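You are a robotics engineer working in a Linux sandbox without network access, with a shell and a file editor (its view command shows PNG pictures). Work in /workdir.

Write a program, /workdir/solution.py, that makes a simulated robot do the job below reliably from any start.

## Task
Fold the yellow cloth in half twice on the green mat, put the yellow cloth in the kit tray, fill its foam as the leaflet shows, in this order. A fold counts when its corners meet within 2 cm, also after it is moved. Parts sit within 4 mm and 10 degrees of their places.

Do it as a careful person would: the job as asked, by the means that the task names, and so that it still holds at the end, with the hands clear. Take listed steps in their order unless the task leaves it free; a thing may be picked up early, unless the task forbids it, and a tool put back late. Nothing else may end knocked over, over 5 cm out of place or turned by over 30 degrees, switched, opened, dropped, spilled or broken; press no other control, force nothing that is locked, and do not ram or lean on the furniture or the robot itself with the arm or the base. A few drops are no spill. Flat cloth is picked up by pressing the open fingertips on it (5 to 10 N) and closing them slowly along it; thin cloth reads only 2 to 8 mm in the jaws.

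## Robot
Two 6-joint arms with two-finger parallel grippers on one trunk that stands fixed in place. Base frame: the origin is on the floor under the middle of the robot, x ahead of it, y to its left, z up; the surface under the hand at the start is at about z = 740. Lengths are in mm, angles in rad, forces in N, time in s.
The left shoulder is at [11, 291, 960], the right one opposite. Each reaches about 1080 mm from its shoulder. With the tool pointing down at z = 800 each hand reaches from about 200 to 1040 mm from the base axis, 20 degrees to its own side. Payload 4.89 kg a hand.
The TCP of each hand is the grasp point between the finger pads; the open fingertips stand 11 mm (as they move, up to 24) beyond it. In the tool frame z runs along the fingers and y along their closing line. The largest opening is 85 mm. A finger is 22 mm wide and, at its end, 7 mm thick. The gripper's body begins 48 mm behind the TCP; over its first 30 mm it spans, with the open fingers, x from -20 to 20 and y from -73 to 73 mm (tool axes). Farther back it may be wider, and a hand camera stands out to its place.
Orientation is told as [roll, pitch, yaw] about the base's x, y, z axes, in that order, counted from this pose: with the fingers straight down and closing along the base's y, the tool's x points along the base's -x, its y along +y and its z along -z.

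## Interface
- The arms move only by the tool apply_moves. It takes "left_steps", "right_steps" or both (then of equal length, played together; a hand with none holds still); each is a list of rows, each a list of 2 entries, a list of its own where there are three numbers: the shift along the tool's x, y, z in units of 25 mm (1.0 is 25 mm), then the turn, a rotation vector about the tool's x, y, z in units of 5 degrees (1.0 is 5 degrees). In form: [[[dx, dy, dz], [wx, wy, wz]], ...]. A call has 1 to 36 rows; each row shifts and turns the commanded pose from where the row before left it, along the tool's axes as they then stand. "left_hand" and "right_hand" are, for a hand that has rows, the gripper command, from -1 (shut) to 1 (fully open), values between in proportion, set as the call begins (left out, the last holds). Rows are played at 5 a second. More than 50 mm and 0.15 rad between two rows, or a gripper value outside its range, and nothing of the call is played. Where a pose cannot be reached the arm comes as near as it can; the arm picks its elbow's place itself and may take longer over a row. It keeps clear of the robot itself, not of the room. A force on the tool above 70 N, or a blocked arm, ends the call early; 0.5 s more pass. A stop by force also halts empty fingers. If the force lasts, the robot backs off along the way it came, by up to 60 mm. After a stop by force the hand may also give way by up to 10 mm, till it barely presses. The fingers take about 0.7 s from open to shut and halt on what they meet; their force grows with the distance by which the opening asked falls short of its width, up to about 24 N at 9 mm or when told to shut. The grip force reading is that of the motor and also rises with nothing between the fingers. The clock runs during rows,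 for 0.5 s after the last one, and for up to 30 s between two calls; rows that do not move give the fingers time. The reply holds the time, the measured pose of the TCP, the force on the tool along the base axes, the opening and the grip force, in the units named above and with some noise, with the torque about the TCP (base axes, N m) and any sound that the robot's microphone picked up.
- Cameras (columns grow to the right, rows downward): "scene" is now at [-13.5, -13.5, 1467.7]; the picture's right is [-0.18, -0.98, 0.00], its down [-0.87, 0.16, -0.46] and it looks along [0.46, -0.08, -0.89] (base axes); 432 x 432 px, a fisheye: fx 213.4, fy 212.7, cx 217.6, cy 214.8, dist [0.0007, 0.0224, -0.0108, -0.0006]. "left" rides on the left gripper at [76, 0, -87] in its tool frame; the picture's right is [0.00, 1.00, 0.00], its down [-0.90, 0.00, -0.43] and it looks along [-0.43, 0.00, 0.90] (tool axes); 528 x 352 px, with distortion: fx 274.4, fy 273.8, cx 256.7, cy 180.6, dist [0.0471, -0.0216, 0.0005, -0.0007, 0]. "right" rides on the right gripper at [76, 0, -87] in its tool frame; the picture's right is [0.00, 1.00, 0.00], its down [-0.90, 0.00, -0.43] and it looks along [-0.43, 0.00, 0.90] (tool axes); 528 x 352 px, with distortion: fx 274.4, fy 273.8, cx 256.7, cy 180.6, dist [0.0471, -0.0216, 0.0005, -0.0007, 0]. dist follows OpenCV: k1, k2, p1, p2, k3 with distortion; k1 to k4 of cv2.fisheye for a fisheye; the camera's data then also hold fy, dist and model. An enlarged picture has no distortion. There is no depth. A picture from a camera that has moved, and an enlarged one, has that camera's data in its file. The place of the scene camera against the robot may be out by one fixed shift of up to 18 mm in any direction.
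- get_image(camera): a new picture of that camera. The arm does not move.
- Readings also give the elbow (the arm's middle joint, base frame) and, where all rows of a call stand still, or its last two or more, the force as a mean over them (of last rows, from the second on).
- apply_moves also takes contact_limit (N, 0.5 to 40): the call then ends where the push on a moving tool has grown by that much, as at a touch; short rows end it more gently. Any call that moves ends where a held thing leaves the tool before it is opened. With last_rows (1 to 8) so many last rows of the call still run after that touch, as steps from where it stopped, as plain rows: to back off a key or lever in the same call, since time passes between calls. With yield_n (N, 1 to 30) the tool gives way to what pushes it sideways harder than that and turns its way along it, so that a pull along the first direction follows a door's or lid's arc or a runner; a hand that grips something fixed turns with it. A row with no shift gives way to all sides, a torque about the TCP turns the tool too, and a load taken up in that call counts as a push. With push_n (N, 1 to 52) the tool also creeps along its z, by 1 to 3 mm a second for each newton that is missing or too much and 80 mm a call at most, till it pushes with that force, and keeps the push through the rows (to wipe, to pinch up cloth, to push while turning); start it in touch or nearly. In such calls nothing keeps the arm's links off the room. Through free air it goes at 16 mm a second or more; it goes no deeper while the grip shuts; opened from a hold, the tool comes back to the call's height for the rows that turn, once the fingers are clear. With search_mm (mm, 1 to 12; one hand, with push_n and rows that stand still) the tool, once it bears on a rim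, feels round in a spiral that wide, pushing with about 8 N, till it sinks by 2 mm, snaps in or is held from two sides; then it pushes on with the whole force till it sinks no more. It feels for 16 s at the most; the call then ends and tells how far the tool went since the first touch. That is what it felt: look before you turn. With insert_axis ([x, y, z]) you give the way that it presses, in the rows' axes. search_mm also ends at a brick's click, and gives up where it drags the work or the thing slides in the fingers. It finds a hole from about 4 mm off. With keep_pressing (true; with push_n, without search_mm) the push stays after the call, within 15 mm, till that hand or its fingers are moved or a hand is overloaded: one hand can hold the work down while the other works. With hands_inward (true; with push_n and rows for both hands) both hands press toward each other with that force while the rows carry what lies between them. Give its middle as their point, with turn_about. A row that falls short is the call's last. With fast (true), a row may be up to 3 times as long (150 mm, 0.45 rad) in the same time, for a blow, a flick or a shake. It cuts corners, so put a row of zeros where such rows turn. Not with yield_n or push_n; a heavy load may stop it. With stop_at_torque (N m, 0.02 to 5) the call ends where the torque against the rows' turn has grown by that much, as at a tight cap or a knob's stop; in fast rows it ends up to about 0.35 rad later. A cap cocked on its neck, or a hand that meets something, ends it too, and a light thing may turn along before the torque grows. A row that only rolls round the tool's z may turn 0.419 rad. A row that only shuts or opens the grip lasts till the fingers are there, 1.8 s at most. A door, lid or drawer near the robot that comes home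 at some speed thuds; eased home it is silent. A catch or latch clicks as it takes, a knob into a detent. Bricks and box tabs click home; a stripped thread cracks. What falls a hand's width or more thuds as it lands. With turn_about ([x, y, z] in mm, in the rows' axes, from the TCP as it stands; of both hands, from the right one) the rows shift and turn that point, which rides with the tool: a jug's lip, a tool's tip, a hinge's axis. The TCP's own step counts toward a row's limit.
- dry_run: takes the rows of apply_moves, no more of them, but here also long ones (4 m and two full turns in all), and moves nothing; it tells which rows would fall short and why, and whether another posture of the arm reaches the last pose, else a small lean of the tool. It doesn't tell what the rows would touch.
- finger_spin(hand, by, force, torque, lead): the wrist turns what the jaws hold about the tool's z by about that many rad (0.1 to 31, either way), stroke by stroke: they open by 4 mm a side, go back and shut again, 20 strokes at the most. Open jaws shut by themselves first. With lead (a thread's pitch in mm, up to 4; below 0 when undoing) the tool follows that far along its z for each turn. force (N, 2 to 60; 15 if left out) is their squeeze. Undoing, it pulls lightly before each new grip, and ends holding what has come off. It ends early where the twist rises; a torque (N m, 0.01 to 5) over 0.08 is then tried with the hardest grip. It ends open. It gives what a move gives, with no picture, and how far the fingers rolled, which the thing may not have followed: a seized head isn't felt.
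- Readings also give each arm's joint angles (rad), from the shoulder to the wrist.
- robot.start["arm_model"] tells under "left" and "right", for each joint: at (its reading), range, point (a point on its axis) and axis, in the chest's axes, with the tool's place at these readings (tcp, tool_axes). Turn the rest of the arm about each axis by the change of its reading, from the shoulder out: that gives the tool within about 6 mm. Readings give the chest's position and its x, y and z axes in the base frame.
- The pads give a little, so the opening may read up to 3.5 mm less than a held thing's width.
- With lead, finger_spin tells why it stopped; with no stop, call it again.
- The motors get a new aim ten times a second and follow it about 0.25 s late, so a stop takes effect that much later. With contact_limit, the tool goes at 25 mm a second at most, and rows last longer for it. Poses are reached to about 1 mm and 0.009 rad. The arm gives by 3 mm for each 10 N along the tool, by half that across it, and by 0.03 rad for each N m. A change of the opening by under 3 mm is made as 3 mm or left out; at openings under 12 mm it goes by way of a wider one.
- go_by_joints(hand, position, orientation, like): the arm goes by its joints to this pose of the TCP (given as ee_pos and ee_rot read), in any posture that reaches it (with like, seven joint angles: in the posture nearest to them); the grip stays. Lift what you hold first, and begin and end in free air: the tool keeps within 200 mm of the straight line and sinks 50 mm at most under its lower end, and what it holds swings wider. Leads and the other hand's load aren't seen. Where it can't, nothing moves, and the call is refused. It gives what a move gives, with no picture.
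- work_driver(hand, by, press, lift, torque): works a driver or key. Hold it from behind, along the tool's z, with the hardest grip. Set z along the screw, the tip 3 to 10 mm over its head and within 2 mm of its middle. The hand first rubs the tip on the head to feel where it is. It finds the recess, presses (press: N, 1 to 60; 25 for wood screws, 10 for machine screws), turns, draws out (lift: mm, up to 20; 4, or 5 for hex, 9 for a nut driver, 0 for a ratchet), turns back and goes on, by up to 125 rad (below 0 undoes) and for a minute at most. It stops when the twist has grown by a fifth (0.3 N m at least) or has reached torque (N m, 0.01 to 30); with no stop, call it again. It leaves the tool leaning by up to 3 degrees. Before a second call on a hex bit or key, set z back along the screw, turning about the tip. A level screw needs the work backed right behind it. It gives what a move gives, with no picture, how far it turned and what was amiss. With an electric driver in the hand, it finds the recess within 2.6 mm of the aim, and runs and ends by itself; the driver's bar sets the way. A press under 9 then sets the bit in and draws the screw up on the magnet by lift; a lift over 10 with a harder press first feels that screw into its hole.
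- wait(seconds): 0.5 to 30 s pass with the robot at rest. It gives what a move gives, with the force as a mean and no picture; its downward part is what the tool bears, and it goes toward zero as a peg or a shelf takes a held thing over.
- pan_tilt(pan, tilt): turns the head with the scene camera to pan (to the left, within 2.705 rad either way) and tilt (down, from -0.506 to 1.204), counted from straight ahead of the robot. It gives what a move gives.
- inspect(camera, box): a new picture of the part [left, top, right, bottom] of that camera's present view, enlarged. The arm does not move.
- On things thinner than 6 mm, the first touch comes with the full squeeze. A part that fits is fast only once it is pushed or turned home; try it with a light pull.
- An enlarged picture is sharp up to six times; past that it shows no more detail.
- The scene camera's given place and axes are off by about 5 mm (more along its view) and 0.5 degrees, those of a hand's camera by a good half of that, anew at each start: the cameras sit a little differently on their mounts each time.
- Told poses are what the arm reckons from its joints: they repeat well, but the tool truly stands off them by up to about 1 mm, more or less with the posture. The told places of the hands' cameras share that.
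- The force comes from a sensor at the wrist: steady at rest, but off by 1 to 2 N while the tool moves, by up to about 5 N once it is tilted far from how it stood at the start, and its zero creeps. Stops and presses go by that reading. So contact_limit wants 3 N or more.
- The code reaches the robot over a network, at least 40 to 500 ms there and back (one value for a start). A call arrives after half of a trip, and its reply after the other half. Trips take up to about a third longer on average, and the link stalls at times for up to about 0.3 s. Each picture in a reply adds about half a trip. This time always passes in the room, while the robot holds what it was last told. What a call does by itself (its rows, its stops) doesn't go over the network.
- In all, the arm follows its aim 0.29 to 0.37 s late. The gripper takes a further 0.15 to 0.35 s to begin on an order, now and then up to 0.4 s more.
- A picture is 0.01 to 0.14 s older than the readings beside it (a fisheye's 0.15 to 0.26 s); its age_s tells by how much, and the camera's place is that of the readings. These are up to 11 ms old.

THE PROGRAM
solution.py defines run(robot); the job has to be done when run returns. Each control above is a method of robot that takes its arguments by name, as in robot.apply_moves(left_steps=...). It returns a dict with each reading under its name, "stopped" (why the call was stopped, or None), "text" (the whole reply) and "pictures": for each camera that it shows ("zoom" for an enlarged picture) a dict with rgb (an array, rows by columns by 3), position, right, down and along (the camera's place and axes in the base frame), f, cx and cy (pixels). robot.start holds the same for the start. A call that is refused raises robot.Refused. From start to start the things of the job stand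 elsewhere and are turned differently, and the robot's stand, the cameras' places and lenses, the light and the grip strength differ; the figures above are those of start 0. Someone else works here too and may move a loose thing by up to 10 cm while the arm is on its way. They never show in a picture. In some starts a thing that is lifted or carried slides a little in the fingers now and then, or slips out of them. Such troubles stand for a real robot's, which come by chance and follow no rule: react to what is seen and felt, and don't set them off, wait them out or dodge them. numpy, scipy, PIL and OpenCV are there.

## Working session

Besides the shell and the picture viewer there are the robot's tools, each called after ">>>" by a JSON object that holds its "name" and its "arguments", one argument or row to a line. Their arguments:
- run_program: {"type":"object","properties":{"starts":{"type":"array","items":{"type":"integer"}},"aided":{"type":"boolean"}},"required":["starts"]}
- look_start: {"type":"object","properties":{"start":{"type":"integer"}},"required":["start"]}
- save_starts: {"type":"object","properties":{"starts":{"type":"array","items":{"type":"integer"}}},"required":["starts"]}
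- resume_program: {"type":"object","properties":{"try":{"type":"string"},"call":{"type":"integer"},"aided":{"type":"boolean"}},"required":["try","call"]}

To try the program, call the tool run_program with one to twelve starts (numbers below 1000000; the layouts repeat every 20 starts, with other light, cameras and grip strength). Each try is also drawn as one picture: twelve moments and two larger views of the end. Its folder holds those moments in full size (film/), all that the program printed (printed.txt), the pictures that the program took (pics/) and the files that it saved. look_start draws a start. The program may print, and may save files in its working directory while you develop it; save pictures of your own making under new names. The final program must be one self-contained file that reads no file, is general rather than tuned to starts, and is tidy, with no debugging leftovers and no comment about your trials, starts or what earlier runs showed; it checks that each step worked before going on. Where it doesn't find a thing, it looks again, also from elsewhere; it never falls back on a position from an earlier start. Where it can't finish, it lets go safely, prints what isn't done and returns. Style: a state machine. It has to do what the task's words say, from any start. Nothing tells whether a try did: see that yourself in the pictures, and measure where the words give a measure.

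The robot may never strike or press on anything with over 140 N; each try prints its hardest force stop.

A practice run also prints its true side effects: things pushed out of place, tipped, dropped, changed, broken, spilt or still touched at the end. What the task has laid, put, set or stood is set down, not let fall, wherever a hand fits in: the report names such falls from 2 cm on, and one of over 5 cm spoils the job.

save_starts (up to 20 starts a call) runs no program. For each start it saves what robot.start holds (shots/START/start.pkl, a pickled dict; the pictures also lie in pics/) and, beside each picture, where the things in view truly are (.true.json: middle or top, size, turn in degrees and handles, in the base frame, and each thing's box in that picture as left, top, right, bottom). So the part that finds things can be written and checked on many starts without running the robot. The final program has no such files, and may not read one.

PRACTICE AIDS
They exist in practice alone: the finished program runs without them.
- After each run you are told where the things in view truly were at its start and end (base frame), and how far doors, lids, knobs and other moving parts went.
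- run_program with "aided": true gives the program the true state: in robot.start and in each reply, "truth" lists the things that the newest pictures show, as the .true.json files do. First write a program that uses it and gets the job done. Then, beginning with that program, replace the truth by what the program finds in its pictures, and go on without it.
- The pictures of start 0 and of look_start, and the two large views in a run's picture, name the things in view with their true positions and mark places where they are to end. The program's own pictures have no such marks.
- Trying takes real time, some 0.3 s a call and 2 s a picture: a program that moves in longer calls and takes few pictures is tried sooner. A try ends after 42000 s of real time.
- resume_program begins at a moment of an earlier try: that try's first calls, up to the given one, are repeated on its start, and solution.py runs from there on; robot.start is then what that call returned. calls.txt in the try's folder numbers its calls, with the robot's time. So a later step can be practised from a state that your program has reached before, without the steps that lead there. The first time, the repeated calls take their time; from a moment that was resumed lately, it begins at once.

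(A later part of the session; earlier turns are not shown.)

>>> {"name": "run_program", "arguments": {
  "starts": [60,61,62,63,64,65,66,67,68,69]
}}

```text
start 60: the program ran to its end; ended at 888 s after 479 calls; force stops 0; side effects: none; picture: runs/177_start60/film.png
truly, at the start (base frame, mm): yellow cloth middle [771.0, 245.0, 759.0], its own corners [[745.0, 285.0, 748.0], [690.0, 237.0, 745.0], [881.0, 188.0, 745.0], [884.0, 318.0, 745.0]], 31% lying open; green mat top [775.0, 180.0, 744.0], turned 90.0 degrees; kit tray top [680.0, -190.0, 744.0], turned -90.0 degrees; blue spray bottle middle [791.0, -335.0, 789.0], turned -42.0 degrees; red primer bottle middle [868.0, -366.0, 774.0], turned -27.0 degrees; green wax tube middle [481.0, -212.0, 780.0], turned 6.0 degrees; pocket squeegee middle [609.0, -345.0, 789.0], turned -90.0 degrees; felt block middle [708.0, -438.0, 770.0], turned 129.0 degrees; kit tray middle [730.0, -190.0, 755.0], turned -90.0 degrees
truly, at the end (base frame, mm): yellow cloth middle [678.0, -185.0, 748.0], its own corners [[746.0, -123.0, 745.0], [745.0, -117.0, 749.0], [748.0, -111.0, 746.0], [745.0, -116.0, 745.0]], 25% lying open; green mat top [775.0, 180.0, 744.0], turned 90.0 degrees; kit tray top [680.0, -190.0, 744.0], turned -90.0 degrees; blue spray bottle middle [853.0, -128.0, 793.0], turned -42.0 degrees; red primer bottle middle [852.0, -190.0, 778.0], turned 32.0 degrees; green wax tube middle [852.0, -249.0, 784.0], turned 36.0 degrees; pocket squeegee middle [802.0, -140.0, 789.0], turned 90.0 degrees; felt block middle [802.0, -238.0, 774.0], turned -90.0 degrees; kit tray middle [730.0, -190.0, 755.0], turned -90.0 degrees; wax tin middle [530.0, 735.0, 748.0], turned -100.0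 degrees; red pack middle [435.0, 745.0, 748.0], turned -87.0 degrees; brush middle [630.0, 745.0, 749.0], turned -96.0 degrees
shake_out: a pose is out of reach
The kit is packed.

start 61: the program ran to its end; ended at 715 s after 372 calls; force stops 0; side effects: none; picture: runs/177_start61/film.png
truly, at the start (base frame, mm): yellow cloth middle [739.0, 270.0, 762.0], its own corners [[701.0, 306.0, 745.0], [654.0, 249.0, 745.0], [836.0, 223.0, 745.0], [853.0, 340.0, 745.0]], 34% lying open; green mat top [725.0, 180.0, 744.0], turned 90.0 degrees; kit tray top [630.0, -190.0, 744.0], turned -90.0 degrees; blue spray bottle middle [658.0, -406.0, 789.0], turned -98.0 degrees; red primer bottle middle [781.0, -449.0, 774.0], turned 80.0 degrees; green wax tube middle [827.0, -351.0, 780.0], turned 20.0 degrees; pocket squeegee middle [559.0, -345.0, 789.0], turned -90.0 degrees; felt block middle [478.0, -296.0, 770.0], turned 130.0 degrees; kit tray middle [680.0, -190.0, 755.0], turned -90.0 degrees; cleaning kit leaflet middle [984.0, -285.0, 873.0], turned -90.0 degrees
truly, at the end (base frame, mm): yellow cloth middle [624.0, -194.0, 749.0], its own corners [[695.0, -131.0, 745.0], [697.0, -127.0, 747.0], [693.0, -119.0, 745.0], [694.0, -127.0, 745.0]], 26% lying open; green mat top [725.0, 180.0, 744.0], turned 90.0 degrees; kit tray top [630.0, -190.0, 744.0], turned -90.0 degrees; blue spray bottle middle [801.0, -128.0, 793.0], turned -113.0 degrees; red primer bottle middle [802.0, -188.0, 778.0], turned -9.0 degrees; green wax tube middle [801.0, -250.0, 784.0], turned 49.0 degrees; pocket squeegee middle [754.0, -142.0, 789.0], turned 90.0 degrees; felt block middle [751.0, -239.0, 774.0], turned 91.0 degrees; kit tray middle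 [680.0, -190.0, 755.0], turned -90.0 degrees; wax tin middle [480.0, 735.0, 748.0], turned -100.0 degrees; brush middle [580.0, 745.0, 749.0], turned -96.0 degrees
The kit is packed.

start 62: the program ran to its end; ended at 1199 s after 583 calls; force stops 0; side effects: none; picture: runs/177_start62/film.png
truly, at the start (base frame, mm): yellow cloth middle [790.0, 171.0, 758.0], its own corners [[770.0, 222.0, 749.0], [709.0, 186.0, 745.0], [861.0, 68.0, 745.0], [906.0, 219.0, 746.0]], 37% lying open; green mat top [725.0, 180.0, 744.0], turned 90.0 degrees; kit tray top [630.0, -190.0, 744.0], turned -90.0 degrees; blue spray bottle middle [625.0, -347.0, 789.0], turned 179.0 degrees; red primer bottle middle [770.0, -385.0, 774.0], turned 57.0 degrees; green wax tube middle [443.0, -239.0, 780.0], turned 16.0 degrees; pocket squeegee middle [559.0, -345.0, 789.0], turned -90.0 degrees; felt block middle [676.0, -472.0, 770.0], turned -126.0 degrees; kit tray middle [680.0, -190.0, 755.0], turned -90.0 degrees
truly, at the end (base frame, mm): yellow cloth middle [620.0, -215.0, 750.0], its own corners [[697.0, -162.0, 747.0], [698.0, -154.0, 747.0], [693.0, -147.0, 745.0], [682.0, -174.0, 746.0]], 26% lying open; green mat top [725.0, 180.0, 744.0], turned 90.0 degrees; kit tray top [626.0, -215.0, 744.0], turned -93.0 degrees; blue spray bottle middle [801.0, -161.0, 793.0], turned 176.0 degrees; red primer bottle middle [797.0, -224.0, 778.0], turned 116.0 degrees; green wax tube middle [793.0, -283.0, 784.0], turned 43.0 degrees; pocket squeegee middle [752.0, -172.0, 789.0], turned -93.0 degrees; felt block middle [746.0, -271.0, 774.0], turned -93.0 degrees; kit tray middle [676.0, -217.0, 755.0], turned -93.0 degrees; wax tin middle [480.0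, 735.0, 748.0], turned -100.0 degrees; brush middle [580.0, 745.0, 749.0], turned -96.0 degrees
shake_out: the fingers did not catch the cloth
The kit is packed.

start 63: the program ran to its end; ended at 875 s after 440 calls; force stops 0; side effects: none; picture: runs/177_start63/film.png
truly, at the start (base frame, mm): yellow cloth middle [759.0, 264.0, 759.0], its own corners [[721.0, 332.0, 761.0], [681.0, 264.0, 745.0], [849.0, 171.0, 746.0], [891.0, 317.0, 745.0]], 32% lying open; green mat top [725.0, 180.0, 744.0], turned 90.0 degrees; kit tray top [630.0, -190.0, 744.0], turned -90.0 degrees; blue spray bottle middle [647.0, -431.0, 789.0], turned -131.0 degrees; red primer bottle middle [664.0, -379.0, 774.0], turned -6.0 degrees; green wax tube middle [808.0, -374.0, 780.0], turned 58.0 degrees; pocket squeegee middle [559.0, -345.0, 789.0], turned -90.0 degrees; felt block middle [470.0, -422.0, 770.0], turned -134.0 degrees; kit tray middle [680.0, -190.0, 755.0], turned -90.0 degrees
truly, at the end (base frame, mm): yellow cloth middle [627.0, -190.0, 748.0], its own corners [[699.0, -127.0, 745.0], [694.0, -126.0, 749.0], [698.0, -120.0, 747.0], [696.0, -122.0, 745.0]], 25% lying open; green mat top [725.0, 180.0, 744.0], turned 90.0 degrees; kit tray top [630.0, -190.0, 744.0], turned -90.0 degrees; blue spray bottle middle [803.0, -128.0, 793.0], turned -172.0 degrees; red primer bottle middle [802.0, -190.0, 778.0], turned -66.0 degrees; green wax tube middle [803.0, -250.0, 784.0], turned 28.0 degrees; pocket squeegee middle [755.0, -142.0, 789.0], turned 90.0 degrees; felt block middle [753.0, -240.0, 774.0], turned -90.0 degrees; kit tray middle [680.0, -190.0, 755.0], turned -90.0 degrees; wax tin middle [480.0, 735.0, 748.0],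 turned -100.0 degrees; brush middle [580.0, 745.0, 749.0], turned -96.0 degrees
The kit is packed.

start 64: the program ran to its end; ended at 824 s after 408 calls; force stops 0; side effects: none; picture: runs/177_start64/film.png
truly, at the start (base frame, mm): yellow cloth middle [736.0, 213.0, 761.0], its own corners [[699.0, 258.0, 745.0], [664.0, 195.0, 745.0], [850.0, 217.0, 745.0], [798.0, 339.0, 745.0]], 30% lying open; green mat top [675.0, 180.0, 744.0], turned 90.0 degrees; kit tray top [580.0, -190.0, 744.0], turned -90.0 degrees; blue spray bottle middle [733.0, -427.0, 789.0], turned -82.0 degrees; red primer bottle middle [760.0, -358.0, 774.0], turned 19.0 degrees; green wax tube middle [562.0, -344.0, 780.0], turned -133.0 degrees; pocket squeegee middle [509.0, -345.0, 789.0], turned -90.0 degrees; felt block middle [659.0, -347.0, 770.0], turned -109.0 degrees; kit tray middle [630.0, -190.0, 755.0], turned -90.0 degrees; cleaning kit leaflet middle [911.0, -305.0, 873.0], turned -86.0 degrees
truly, at the end (base frame, mm): yellow cloth middle [577.0, -193.0, 749.0], its own corners [[649.0, -131.0, 745.0], [648.0, -123.0, 748.0], [645.0, -118.0, 746.0], [645.0, -126.0, 747.0]], 25% lying open; green mat top [675.0, 180.0, 744.0], turned 90.0 degrees; kit tray top [580.0, -190.0, 744.0], turned -90.0 degrees; blue spray bottle middle [752.0, -128.0, 793.0], turned -38.0 degrees; red primer bottle middle [751.0, -189.0, 778.0], turned -40.0 degrees; green wax tube middle [752.0, -250.0, 784.0], turned -163.0 degrees; pocket squeegee middle [705.0, -141.0, 789.0], turned -90.0 degrees; felt block middle [703.0, -238.0, 774.0], turned -90.0 degrees; kit tray middle [630.0, -190.0, 755.0], turned -90.0 degrees; cleaning kit leaflet middle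 [911.0, -305.0, 873.0], turned -86.0 degrees; brush middle [530.0, 745.0, 749.0], turned -96.0 degrees; wax tin middle [430.0, 735.0, 748.0], turned -100.0 degrees
The kit is packed.

start 65: the program ran to its end; ended at 761 s after 413 calls; force stops 0; side effects: none; picture: runs/177_start65/film.png
truly, at the start (base frame, mm): yellow cloth middle [641.0, 194.0, 760.0], its own corners [[595.0, 226.0, 758.0], [568.0, 159.0, 745.0], [759.0, 144.0, 745.0], [742.0, 298.0, 747.0]], 32% lying open; green mat top [675.0, 180.0, 744.0], turned 90.0 degrees; kit tray top [580.0, -190.0, 744.0], turned -90.0 degrees; blue spray bottle middle [681.0, -410.0, 789.0], turned -118.0 degrees; red primer bottle middle [617.0, -355.0, 774.0], turned 105.0 degrees; green wax tube middle [765.0, -371.0, 780.0], turned 141.0 degrees; pocket squeegee middle [509.0, -345.0, 789.0], turned -90.0 degrees; felt block middle [577.0, -460.0, 770.0], turned -22.0 degrees; kit tray middle [630.0, -190.0, 755.0], turned -90.0 degrees
truly, at the end (base frame, mm): yellow cloth middle [572.0, -193.0, 748.0], its own corners [[646.0, -139.0, 745.0], [643.0, -121.0, 745.0], [637.0, -116.0, 745.0], [645.0, -132.0, 745.0]], 27% lying open; green mat top [675.0, 180.0, 744.0], turned 90.0 degrees; kit tray top [580.0, -190.0, 744.0], turned -90.0 degrees; blue spray bottle middle [752.0, -128.0, 793.0], turned -148.0 degrees; red primer bottle middle [752.0, -191.0, 778.0], turned 165.0 degrees; green wax tube middle [752.0, -250.0, 784.0], turned 110.0 degrees; pocket squeegee middle [705.0, -141.0, 789.0], turned 90.0 degrees; felt block middle [701.0, -239.0, 774.0], turned 90.0 degrees; kit tray middle [630.0, -190.0, 755.0], turned -90.0 degrees; cleaning kit leaflet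 middle [919.0, -301.0, 873.0], turned -91.0 degrees; brush middle [530.0, 745.0, 749.0], turned -96.0 degrees; wax tin middle [430.0, 735.0, 748.0], turned -100.0 degrees
The kit is packed.

start 66: the program ran to its end; ended at 972 s after 421 calls; force stops 0; side effects: none; picture: runs/177_start66/film.png
truly, at the start (base frame, mm): yellow cloth middle [854.0, 152.0, 758.0], its own corners [[821.0, 198.0, 749.0], [773.0, 145.0, 745.0], [957.0, 91.0, 745.0], [954.0, 240.0, 747.0]], 35% lying open; green mat top [775.0, 80.0, 744.0], turned 90.0 degrees; kit tray top [680.0, -290.0, 744.0], turned -90.0 degrees; blue spray bottle middle [806.0, -470.0, 789.0], turned -100.0 degrees; red primer bottle middle [874.0, -468.0, 774.0], turned 58.0 degrees; green wax tube middle [722.0, -473.0, 780.0], turned -132.0 degrees; pocket squeegee middle [609.0, -445.0, 789.0], turned -90.0 degrees; felt block middle [862.0, -530.0, 770.0], turned -168.0 degrees
truly, at the end (base frame, mm): yellow cloth middle [671.0, -292.0, 748.0], its own corners [[735.0, -225.0, 745.0], [739.0, -225.0, 747.0], [742.0, -221.0, 745.0], [726.0, -216.0, 746.0]], 27% lying open; green mat top [775.0, 80.0, 744.0], turned 90.0 degrees; kit tray top [680.0, -290.0, 744.0], turned -90.0 degrees; blue spray bottle middle [853.0, -227.0, 793.0], turned -100.0 degrees; green wax tube middle [853.0, -349.0, 784.0], turned -162.0 degrees; pocket squeegee middle [803.0, -240.0, 789.0], turned 90.0 degrees; felt block middle [803.0, -339.0, 774.0], turned 91.0 degrees; wax tin middle [530.0, 635.0, 748.0], turned -100.0 degrees; kit tray middle [730.0, -290.0, 755.0], turned -90.0 degrees; red pack middle [435.0, 645.0, 748.0], turned -87.0 degrees; brush middle [630.0,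 645.0, 749.0], turned -96.0 degrees; mailer right inner wall middle [490.0, 746.0, 741.0], turned to 0.0 degrees (shut 90.0, open 0.0)
truly, parts that move: mailer right inner wall turns from 90 (shut) to 0 (open) degrees: 0 at the start, 0 to 0 on the way, 0 at the end
The kit is packed.

start 67: the program ran to its end; ended at 660 s after 361 calls; force stops 0; side effects: none; picture: runs/177_start67/film.png
truly, at the start (base frame, mm): yellow cloth middle [765.0, 146.0, 757.0], its own corners [[730.0, 194.0, 753.0], [685.0, 139.0, 745.0], [878.0, 97.0, 745.0], [870.0, 256.0, 746.0]], 40% lying open; green mat top [775.0, 130.0, 744.0], turned 90.0 degrees; kit tray top [680.0, -240.0, 744.0], turned -90.0 degrees; blue spray bottle middle [670.0, -499.0, 789.0], turned -94.0 degrees; red primer bottle middle [824.0, -427.0, 774.0], turned 78.0 degrees; green wax tube middle [504.0, -442.0, 780.0], turned 160.0 degrees; pocket squeegee middle [609.0, -395.0, 789.0], turned -90.0 degrees; felt block middle [756.0, -433.0, 770.0], turned 24.0 degrees
truly, at the end (base frame, mm): yellow cloth middle [676.0, -242.0, 748.0], its own corners [[747.0, -179.0, 745.0], [743.0, -178.0, 749.0], [747.0, -174.0, 746.0], [745.0, -174.0, 745.0]], 26% lying open; green mat top [775.0, 130.0, 744.0], turned 90.0 degrees; kit tray top [679.0, -239.0, 744.0], turned -90.0 degrees; blue spray bottle middle [852.0, -177.0, 793.0], turned -34.0 degrees; red primer bottle middle [852.0, -239.0, 778.0], turned 138.0 degrees; green wax tube middle [851.0, -300.0, 784.0], turned 130.0 degrees; pocket squeegee middle [801.0, -190.0, 789.0], turned 90.0 degrees; felt block middle [801.0, -289.0, 774.0], turned 90.0 degrees; kit tray middle [729.0, -239.0, 755.0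], turned -90.0 degrees; wax tin middle [530.0, 685.0, 748.0], turned -100.0 degrees; red pack middle [435.0, 695.0, 748.0], turned -87.0 degrees; brush middle [630.0, 695.0, 749.0], turned -96.0 degrees
The kit is packed.

start 68: the program ran to its end; ended at 735 s after 364 calls; force stops 0; side effects: none; picture: runs/177_start68/film.png
truly, at the start (base frame, mm): yellow cloth middle [698.0, 249.0, 759.0], its own corners [[672.0, 286.0, 745.0], [611.0, 240.0, 745.0], [788.0, 169.0, 745.0], [808.0, 329.0, 745.0]], 37% lying open; green mat top [725.0, 130.0, 744.0], turned 90.0 degrees; kit tray top [630.0, -240.0, 744.0], turned -90.0 degrees; blue spray bottle middle [698.0, -439.0, 789.0], turned -10.0 degrees; red primer bottle middle [774.0, -457.0, 774.0], turned -23.0 degrees; green wax tube middle [704.0, -530.0, 780.0], turned -162.0 degrees; pocket squeegee middle [559.0, -395.0, 789.0], turned -90.0 degrees; felt block middle [633.0, -402.0, 770.0], turned 83.0 degrees; kit tray middle [680.0, -240.0, 755.0], turned -90.0 degrees
truly, at the end (base frame, mm): yellow cloth middle [624.0, -232.0, 748.0], its own corners [[684.0, -158.0, 745.0], [692.0, -169.0, 749.0], [688.0, -159.0, 749.0], [682.0, -155.0, 745.0]], 26% lying open; green mat top [725.0, 130.0, 744.0], turned 90.0 degrees; kit tray top [630.0, -239.0, 744.0], turned -90.0 degrees; blue spray bottle middle [802.0, -176.0, 793.0], turned -10.0 degrees; red primer bottle middle [802.0, -239.0, 778.0], turned -83.0 degrees; green wax tube middle [802.0, -299.0, 784.0], turned 123.0 degrees; pocket squeegee middle [752.0, -190.0, 789.0], turned -90.0 degrees; felt block middle [752.0, -287.0, 774.0], turned 90.0 degrees; kit tray middle [680.0, -239.0, 755.0],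 turned -90.0 degrees; wax tin middle [480.0, 685.0, 748.0], turned -100.0 degrees; brush middle [580.0, 695.0, 749.0], turned -96.0 degrees; red pack middle [385.0, 695.0, 748.0], turned -87.0 degrees
The kit is packed.

start 69: the program ran to its end; ended at 1276 s after 688 calls; force stops 0; side effects: none; picture: runs/177_start69/film.png
truly, at the start (base frame, mm): yellow cloth middle [674.0, 271.0, 758.0], its own corners [[657.0, 314.0, 748.0], [591.0, 285.0, 745.0], [753.0, 163.0, 745.0], [802.0, 311.0, 745.0]], 33% lying open; green mat top [675.0, 180.0, 744.0], turned 90.0 degrees; kit tray top [580.0, -190.0, 744.0], turned -90.0 degrees; blue spray bottle middle [605.0, -358.0, 789.0], turned -51.0 degrees; red primer bottle middle [350.0, -285.0, 774.0], turned 3.0 degrees; green wax tube middle [674.0, -349.0, 780.0], turned 54.0 degrees; pocket squeegee middle [509.0, -345.0, 789.0], turned -90.0 degrees; felt block middle [663.0, -451.0, 770.0], turned -61.0 degrees; cleaning kit leaflet middle [897.0, -355.0, 873.0], turned -91.0 degrees; kit tray middle [630.0, -190.0, 755.0], turned -90.0 degrees
truly, at the end (base frame, mm): yellow cloth middle [579.0, -191.0, 748.0], its own corners [[644.0, -119.0, 746.0], [643.0, -118.0, 745.0], [645.0, -124.0, 745.0], [647.0, -120.0, 747.0]], 26% lying open; green mat top [675.0, 180.0, 744.0], turned 90.0 degrees; kit tray top [580.0, -190.0, 744.0], turned -90.0 degrees; blue spray bottle middle [752.0, -127.0, 793.0], turned -51.0 degrees; red primer bottle middle [752.0, -190.0, 778.0], turned -56.0 degrees; green wax tube middle [752.0, -249.0, 784.0], turned 24.0 degrees; pocket squeegee middle [705.0, -142.0, 789.0], turned -90.0 degrees; felt block middle [702.0, -239.0,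 774.0], turned -90.0 degrees; kit tray middle [630.0, -190.0, 755.0], turned -90.0 degrees; cleaning kit leaflet middle [897.0, -355.0, 873.0], turned -91.0 degrees; brush middle [530.0, 745.0, 749.0], turned -96.0 degrees; wax tin middle [430.0, 735.0, 748.0], turned -100.0 degrees
stow: the fingers do not get under the folded cloth
The kit is packed.
```

```bash
cd /workdir; cp solution.py keep/final177.py; ls runs/177_start62/pics | grep -v json | tr '\n' ' '; echo; grep -n "inspect" runs/177_start62/calls.txt | cut -c1-100; sed -n 1,5p runs/177_start62/calls.txt | cut -c1-200; cat dev/mont.py; cat dev/wrap.py | head -70
```

```text
000_left.png 000_right.png 000_scene.png 003_scene.png 006_left.png 010_left.png 014_left.png 017_left.png 021_left.png 025_right.png 029_right.png 032_right.png 036_right.png 040_left.png 044_scene.png 047_right.png 051_left.png 054_left.png 100_left.png 117_left.png 131_left.png 186_left.png 241_left.png 244_left.png 268_left.png 280_left.png 294_left.png 318_left.png 321_left.png 345_left.png 359_left.png 362_left.png 424_left.png 427_left.png 428_zoom.png 436_left.png 440_left.png 441_zoom.png 444_right.png 447_left.png 466_left.png 474_right.png 477_right.png 480_right.png 481_zoom.png 490_right.png 493_right.png 494_zoom.png 497_right.png 500_right.png 503_right.png 506_right.png 509_right.png 513_right.png 516_right.png 519_right.png 530_right.png 533_right.png 537_right.png 540_right.png 543_right.png 554_right.png 557_right.png 560_right.png 564_right.png 567_right.png 578_right.png 581_right.png 584_right.png 587_right.png 591_right.png 602_right.png 605_right.png 608_right.png 611_right.png 614_right.png 626_right.png 629_right.png 632_right.png 635_right.png 636_zoom.png 
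380:380 778.2 s inspect
392:392 799.7 s inspect
431:431 874.8 s inspect
443:443 896.8 s inspect
580:580 1190.6 s inspect
1 2.8 s apply_moves
2 4.2 s pan_tilt
3 4.5 s get_image
4 7.6 s apply_moves
5 8.7 s apply_moves
import sys,glob,os
from PIL import Image, ImageDraw
def mont(fs,out,cols=3,w=528):
    ims=[Image.open(f).convert('RGB') for f in fs]
    ims=[i.resize((w,int(i.height*w/i.width)),Image.LANCZOS) for i in ims]
    rows=[ims[i:i+cols] for i in range(0,len(ims),cols)]
    H=sum(max(i.height for i in r) for r in rows)
    W=Image.new('RGB',(w*cols,H)); y=0; k=0; d=ImageDraw.Draw(W)
    for r in rows:
        for j,i in enumerate(r):
            W.paste(i,(j*w,y)); d.text((j*w+3,y+3),'/'.join(fs[k].split('/')[1:]).replace('pics/',''),fill=(255,0,0)); k+=1
        y+=max(i.height for i in r)
    W.save(out)
if __name__=='__main__':
    cols=int(sys.argv[1]); w=int(sys.argv[2]); mont(sys.argv[3:],'view/m.png',cols,w)


# ---- dev wrapper
import sys as _sys, os as _os, time as _time, pickle as _pickle, traceback as _tb
np.set_printoptions(precision=1,suppress=True,linewidth=200,legacy='1.25')
_LOG=None; _RES=None; SPY=None
def LOG(*a):
    print(*a,file=_LOG,flush=True)
def DEV(*a):
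    a=[round(float(v),1) if isinstance(v,float) and abs(v)>1 else v for v in a]
    if SPY is None: return print(*a)
    print(SPY.n,*a,file=_RES,flush=True); LOG('##',*a)
def TRUE():
    C=SPY.corners()
    return f"{C.astype(int).tolist()} top {SPY.truth['yellow cloth']['top_z']:.0f} sp {max(norm(p-q) for p in C for q in C):.0f}".replace(', ',',') if len(C) else ''
class Spy:
    def __init__(s,r):
        s._r=r; s.start=dict(r.start); s.Refused=r.Refused; s.n=0; s.t0=_time.time(); s.truth={}; s._t(r.start); s.hist=[]; s.time=0
        if 'arm_model' not in s.start or 'left_ee_pos' not in s.start:
            s.start=dict(s.wait(seconds=0.5)); s.start['arm_model']=_pickle.load(open('/workdir/shots/0/start.pkl','rb'))['arm_model']
    def _t(s,r):
        for t in r.get('truth') or []: s.truth[t['name']+('_top' if 'top' in t else '')]=t
    def corners(s):
        return np.array(s.truth['yellow cloth']['own_corners']) if 'yellow cloth' in s.truth else np.zeros((0,3))
    def __getattr__(s,name):
        def call(**kw):
            st=[f.name for f in _tb.extract_stack()[:-1] if f.name not in('play','follow','go','shift','rest','run','_run','<module>','call','_run_code','_run_module_as_main','main')][-3:]
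            r=getattr(s._r,name)(**kw); s.n+=1; s._t(r); s.time=r.get('time',s.time)
            o={k:(len(v) if k.endswith('steps') else (round(v,2) if isinstance(v,float) else v)) for k,v in kw.items()}
            line=f"{s.n} t={s.time} r={_time.time()-s.t0:.0f} {'>'.join(st)} {name if name!='apply_moves' else ''} {str(o).replace(chr(39),'')}"
            for h in HANDS:
                if h+'_steps' in kw and h+'_ee_pos' in r:
                    line+=f"\n     {h[0]} {r[h+'_ee_pos']} {np.degrees(r[h+'_ee_rot'])} F{r[h+'_contact_force']} w{r[h+'_width']} g{r[h+'_grasp_force']}"
            if r.get('stopped'): line+='\n     STOP '+r['stopped'][:160]
            for l in r['text'].split('\n'):
                if 'sound' in l or 'heard' in l or 'reach' in l or 'search' in l or name=='dry_run': line+='\n     '+l
            if name=='apply_moves' and r.get('truth') and len(s.corners()): line+="\n     C "+TRUE()
            LOG(line)
            for p in r.get('pictures',{}).values():
                _pickle.dump(dict(pic=p,truth=dict(s.truth),reading=s.hist[-1] if s.hist else None,where=st),open(f'p{s.n:03d}.pkl','wb'))
            if 'left_ee_pos' in r: s.hist=[{k:v for k,v in r.items() if k!='pictures'}]
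            return r
        return call
def SAVE(plan,name,marks=()):
    if SPY is None: return
    o=np.clip(plan.rgb,0,255).astype(np.uint8).copy()
    for ms,col in((SPY.corners(),(255,0,0)),(marks,(0,0,255))):
        for q in ms: cv2.circle(o,tuple(int(round(v)) for v in ((np.array(q[:2])-plan.origin)/plan.step)[::-1]),5,col,2)
    cv2.imwrite(f'o{SPY.n:03d}_{name}.png',o[::-1,::-1,::-1])
SHOTS=[]
def SHOT(name):
    for h in SHOTS:
        r=SPY.inspect(camera=h,box=[137,160,377,310]); cv2.imwrite(f'o{SPY.n:03d}_{name}.png',r['pictures']['zoom']['rgb'][::-1,::-1,::-1])
_run=run
def run(robot):
    global _LOG,_RES,SPY
    _LOG=open('log.txt','w'); _RES=open('res.txt','w'); SPY=Spy(robot); LOG(_os.getcwd())
    try: _run(SPY)
    except StepFailed as e: DEV('FAILED',e)
def TRUTH(p):
    t=SPY.truth.get(p.name); return f"T{t['centre']} {t['yaw']} {t['tilt']}".replace('.0','') if t else ''
```

View /workdir/runs/177_start62/film.png

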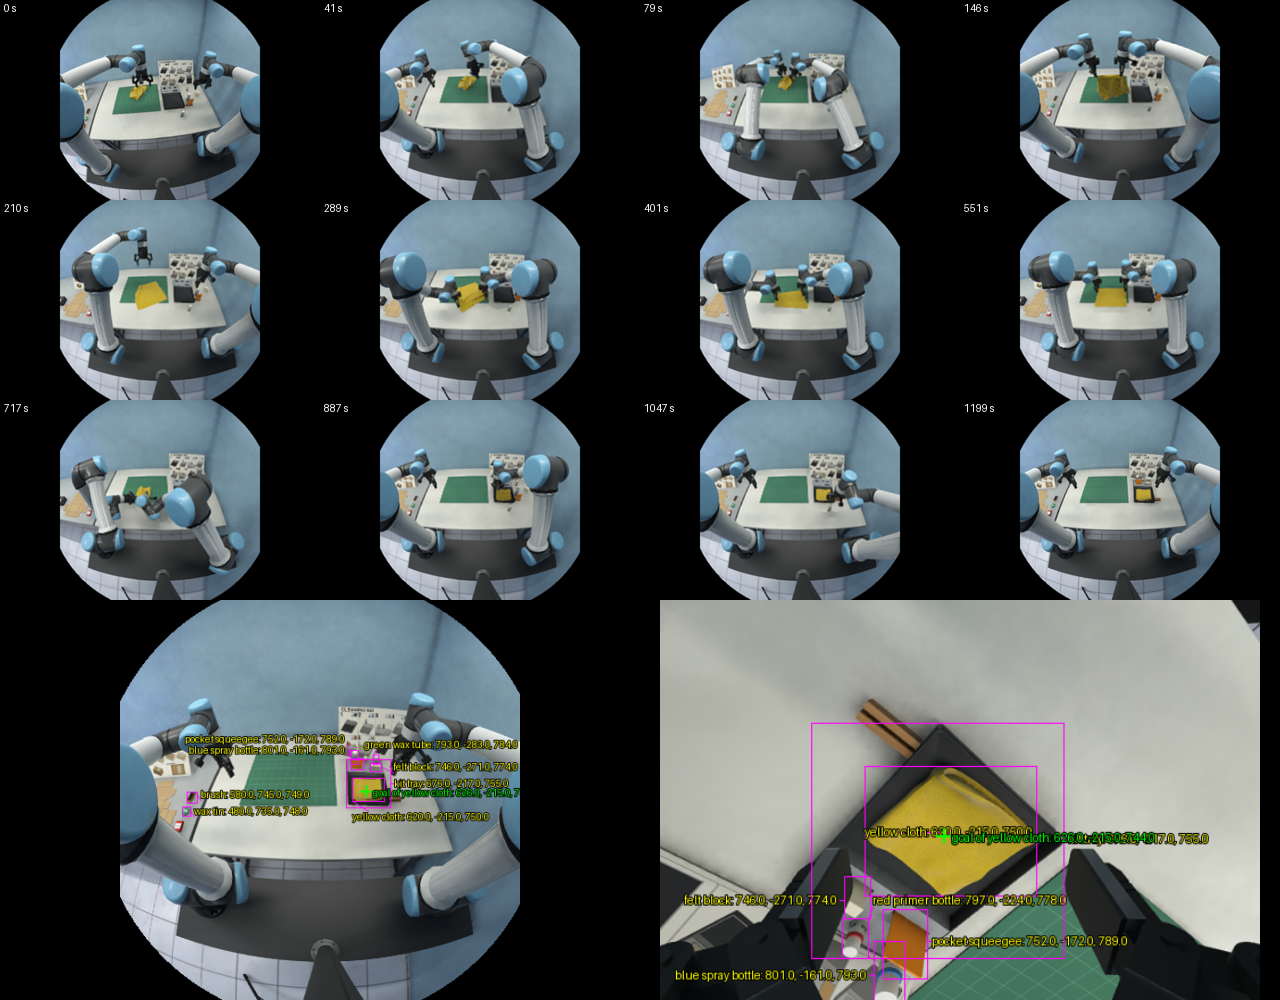

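```bash
cd /workdir && P=runs/177_start62/pics; python3 dev/mont.py 3 520 $P/362_left.png $P/424_left.png $P/428_zoom.png $P/436_left.png $P/441_zoom.png $P/466_left.png $P/477_right.png $P/481_zoom.png $P/494_zoom.png; cp view/m.png view/m62.png; ls runs/177_start65/pics | grep -v json | tr '\n' ' '
```

```text
000_left.png 000_right.png 000_scene.png 003_scene.png 006_left.png 010_left.png 013_left.png 017_left.png 020_left.png 024_right.png 027_right.png 031_right.png 034_right.png 039_left.png 042_scene.png 045_right.png 049_left.png 076_left.png 090_left.png 106_left.png 135_left.png 139_left.png 166_left.png 180_left.png 183_left.png 240_left.png 243_left.png 244_zoom.png 253_left.png 256_left.png 257_zoom.png 260_right.png 264_left.png 283_left.png 292_right.png 295_right.png 298_right.png 299_zoom.png 307_right.png 311_right.png 312_zoom.png 315_right.png 318_right.png 321_right.png 324_right.png 327_right.png 331_right.png 334_right.png 337_right.png 349_right.png 352_right.png 355_right.png 358_right.png 361_right.png 373_right.png 376_right.png 379_right.png 382_right.png 386_right.png 397_right.png 400_right.png 404_right.png 407_right.png 410_right.png 423_right.png 426_right.png 429_right.png 432_right.png 435_right.png 447_right.png 450_right.png 453_right.png 456_right.png 457_zoom.png 
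```

View /workdir/view/m62.png

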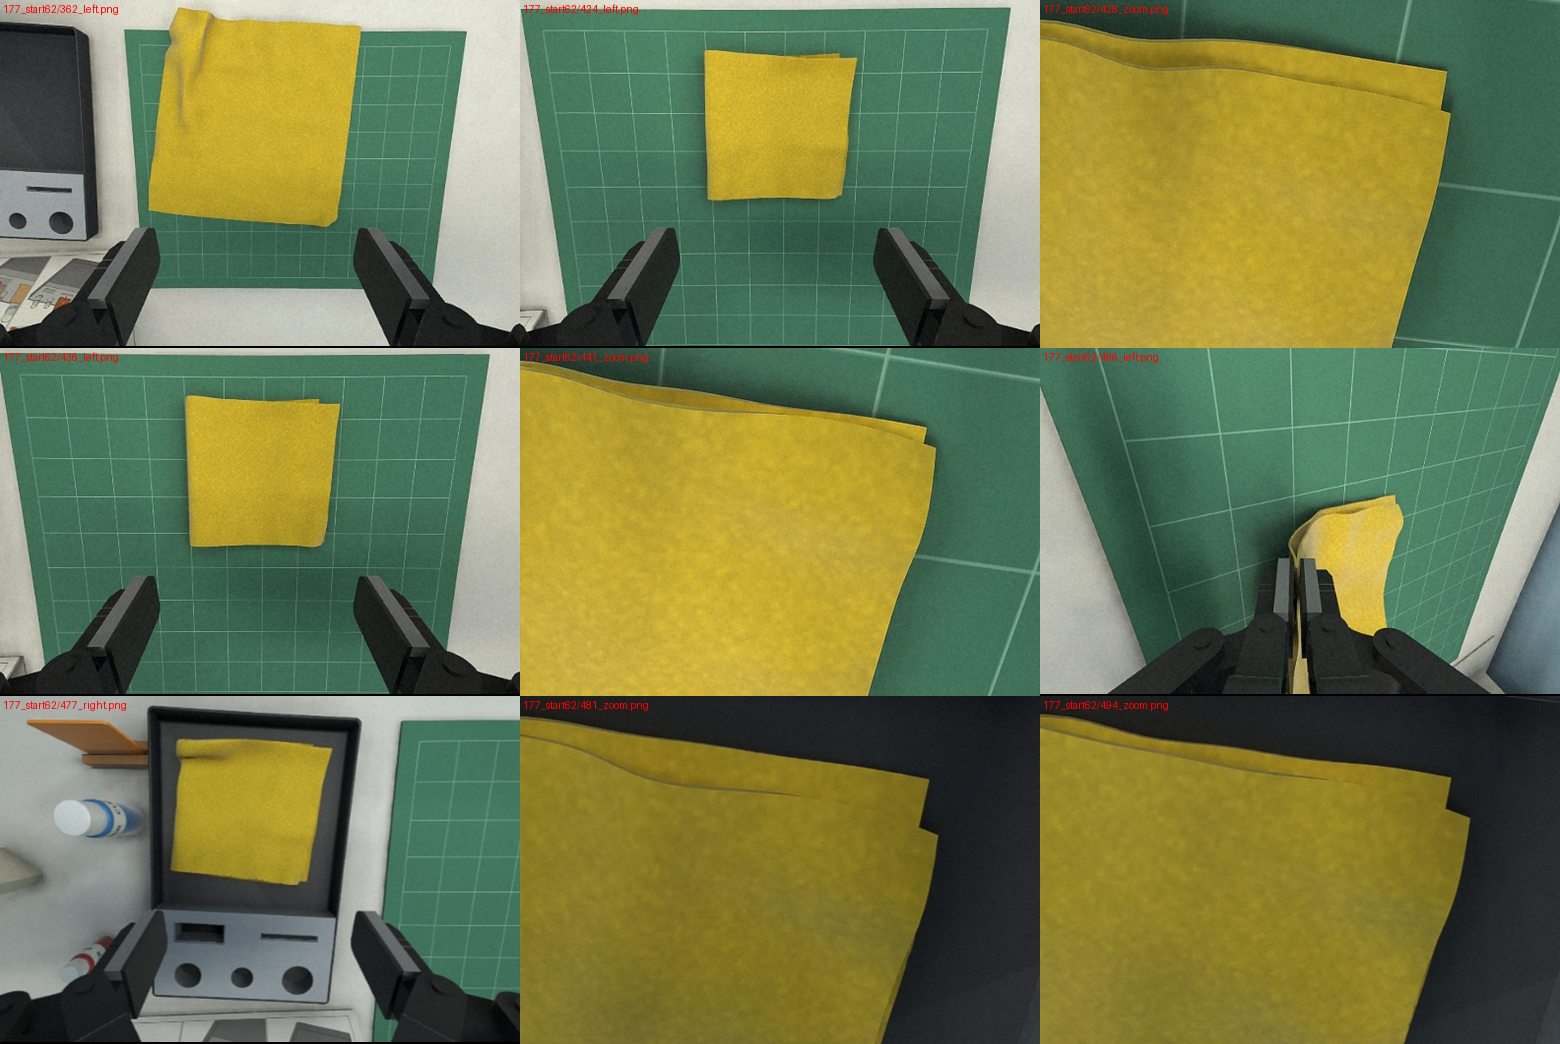

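```bash
cd /workdir && cat > dev/prefold.py <<'EOF'
# pre-fold pictures of runs (the left picture before a jump of >= 50 numbers that leads to a zoom)
import sys,glob,os,re
def prefolds(d):
    fs=sorted(f for f in glob.glob(d+'/pics/*.png'))
    n=[int(os.path.basename(f).split('_')[0]) for f in fs]
    o=sorted(range(len(fs)),key=lambda i:n[i]); fs=[fs[i] for i in o]; n=[n[i] for i in o]
    return [fs[i] for i in range(len(fs)-4) if n[i+1]-n[i]>=45 and any('zoom' in f for f in fs[i+2:i+5])]
if __name__=='__main__':
    for g in sys.argv[1:]:
        for d in sorted(glob.glob(f'runs/{g}*')): print(*prefolds(d))
EOF
python3 dev/mont.py 4 480 $(python3 dev/prefold.py 177); cat runs/177_start62/pics/362_left.json
```

```text
{"position": [661.3, 120.9, 1164.2], "right": [-0.0054, 1.0, 0.0051], "down": [0.9834, 0.0043, 0.1812], "along": [0.1812, 0.006, -0.9834], "f": 274.4, "cx": 256.7, "cy": 180.6, "fy": 273.8, "dist": [0.0471, -0.0216, 0.0005, -0.0007, 0], "model": "radial", "age_s": 0.121}
```

View /workdir/view/m.png

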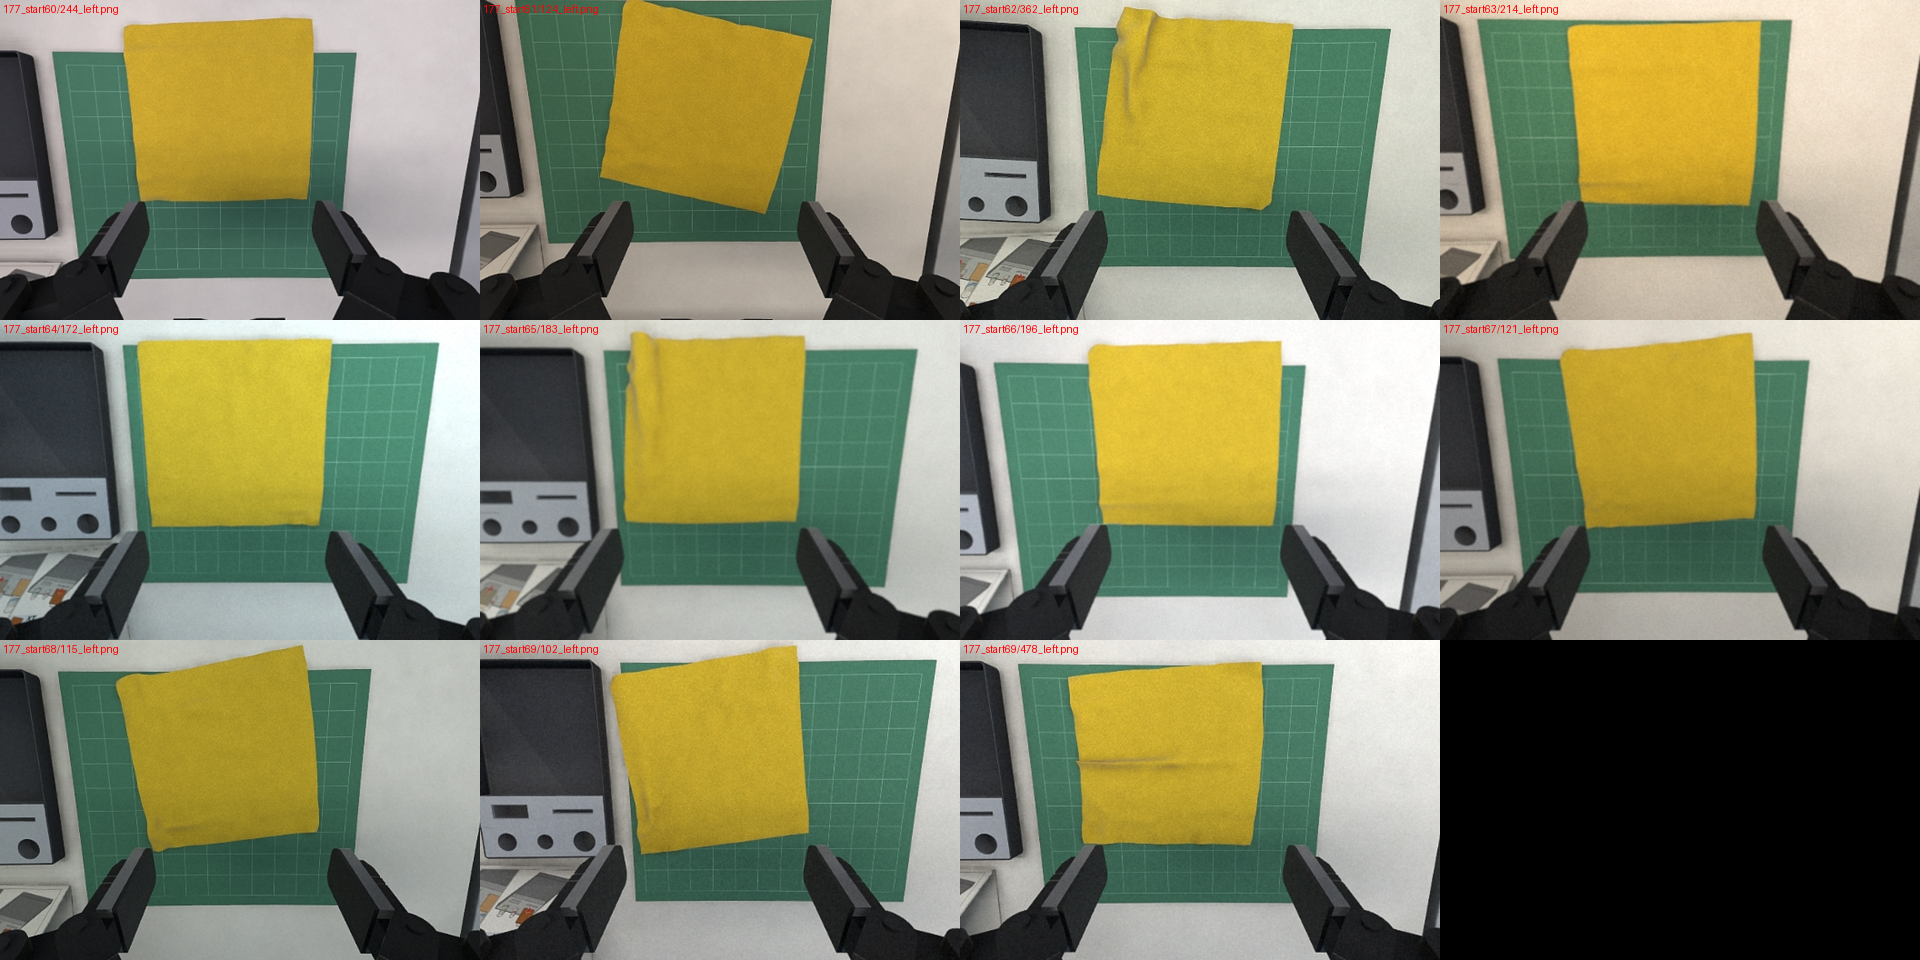

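```bash
cd /workdir && P=runs/177_start62/pics; Q=runs/177_start65/pics; python3 dev/mont.py 5 400 $P/054_left.png $P/100_left.png $P/117_left.png $P/131_left.png $P/186_left.png $P/244_left.png $P/268_left.png $P/280_left.png $P/294_left.png $P/321_left.png $P/345_left.png $P/359_left.png $Q/049_left.png $Q/076_left.png $Q/090_left.png $Q/106_left.png $Q/139_left.png $Q/166_left.png $Q/180_left.png
```

```text
(no output)
```

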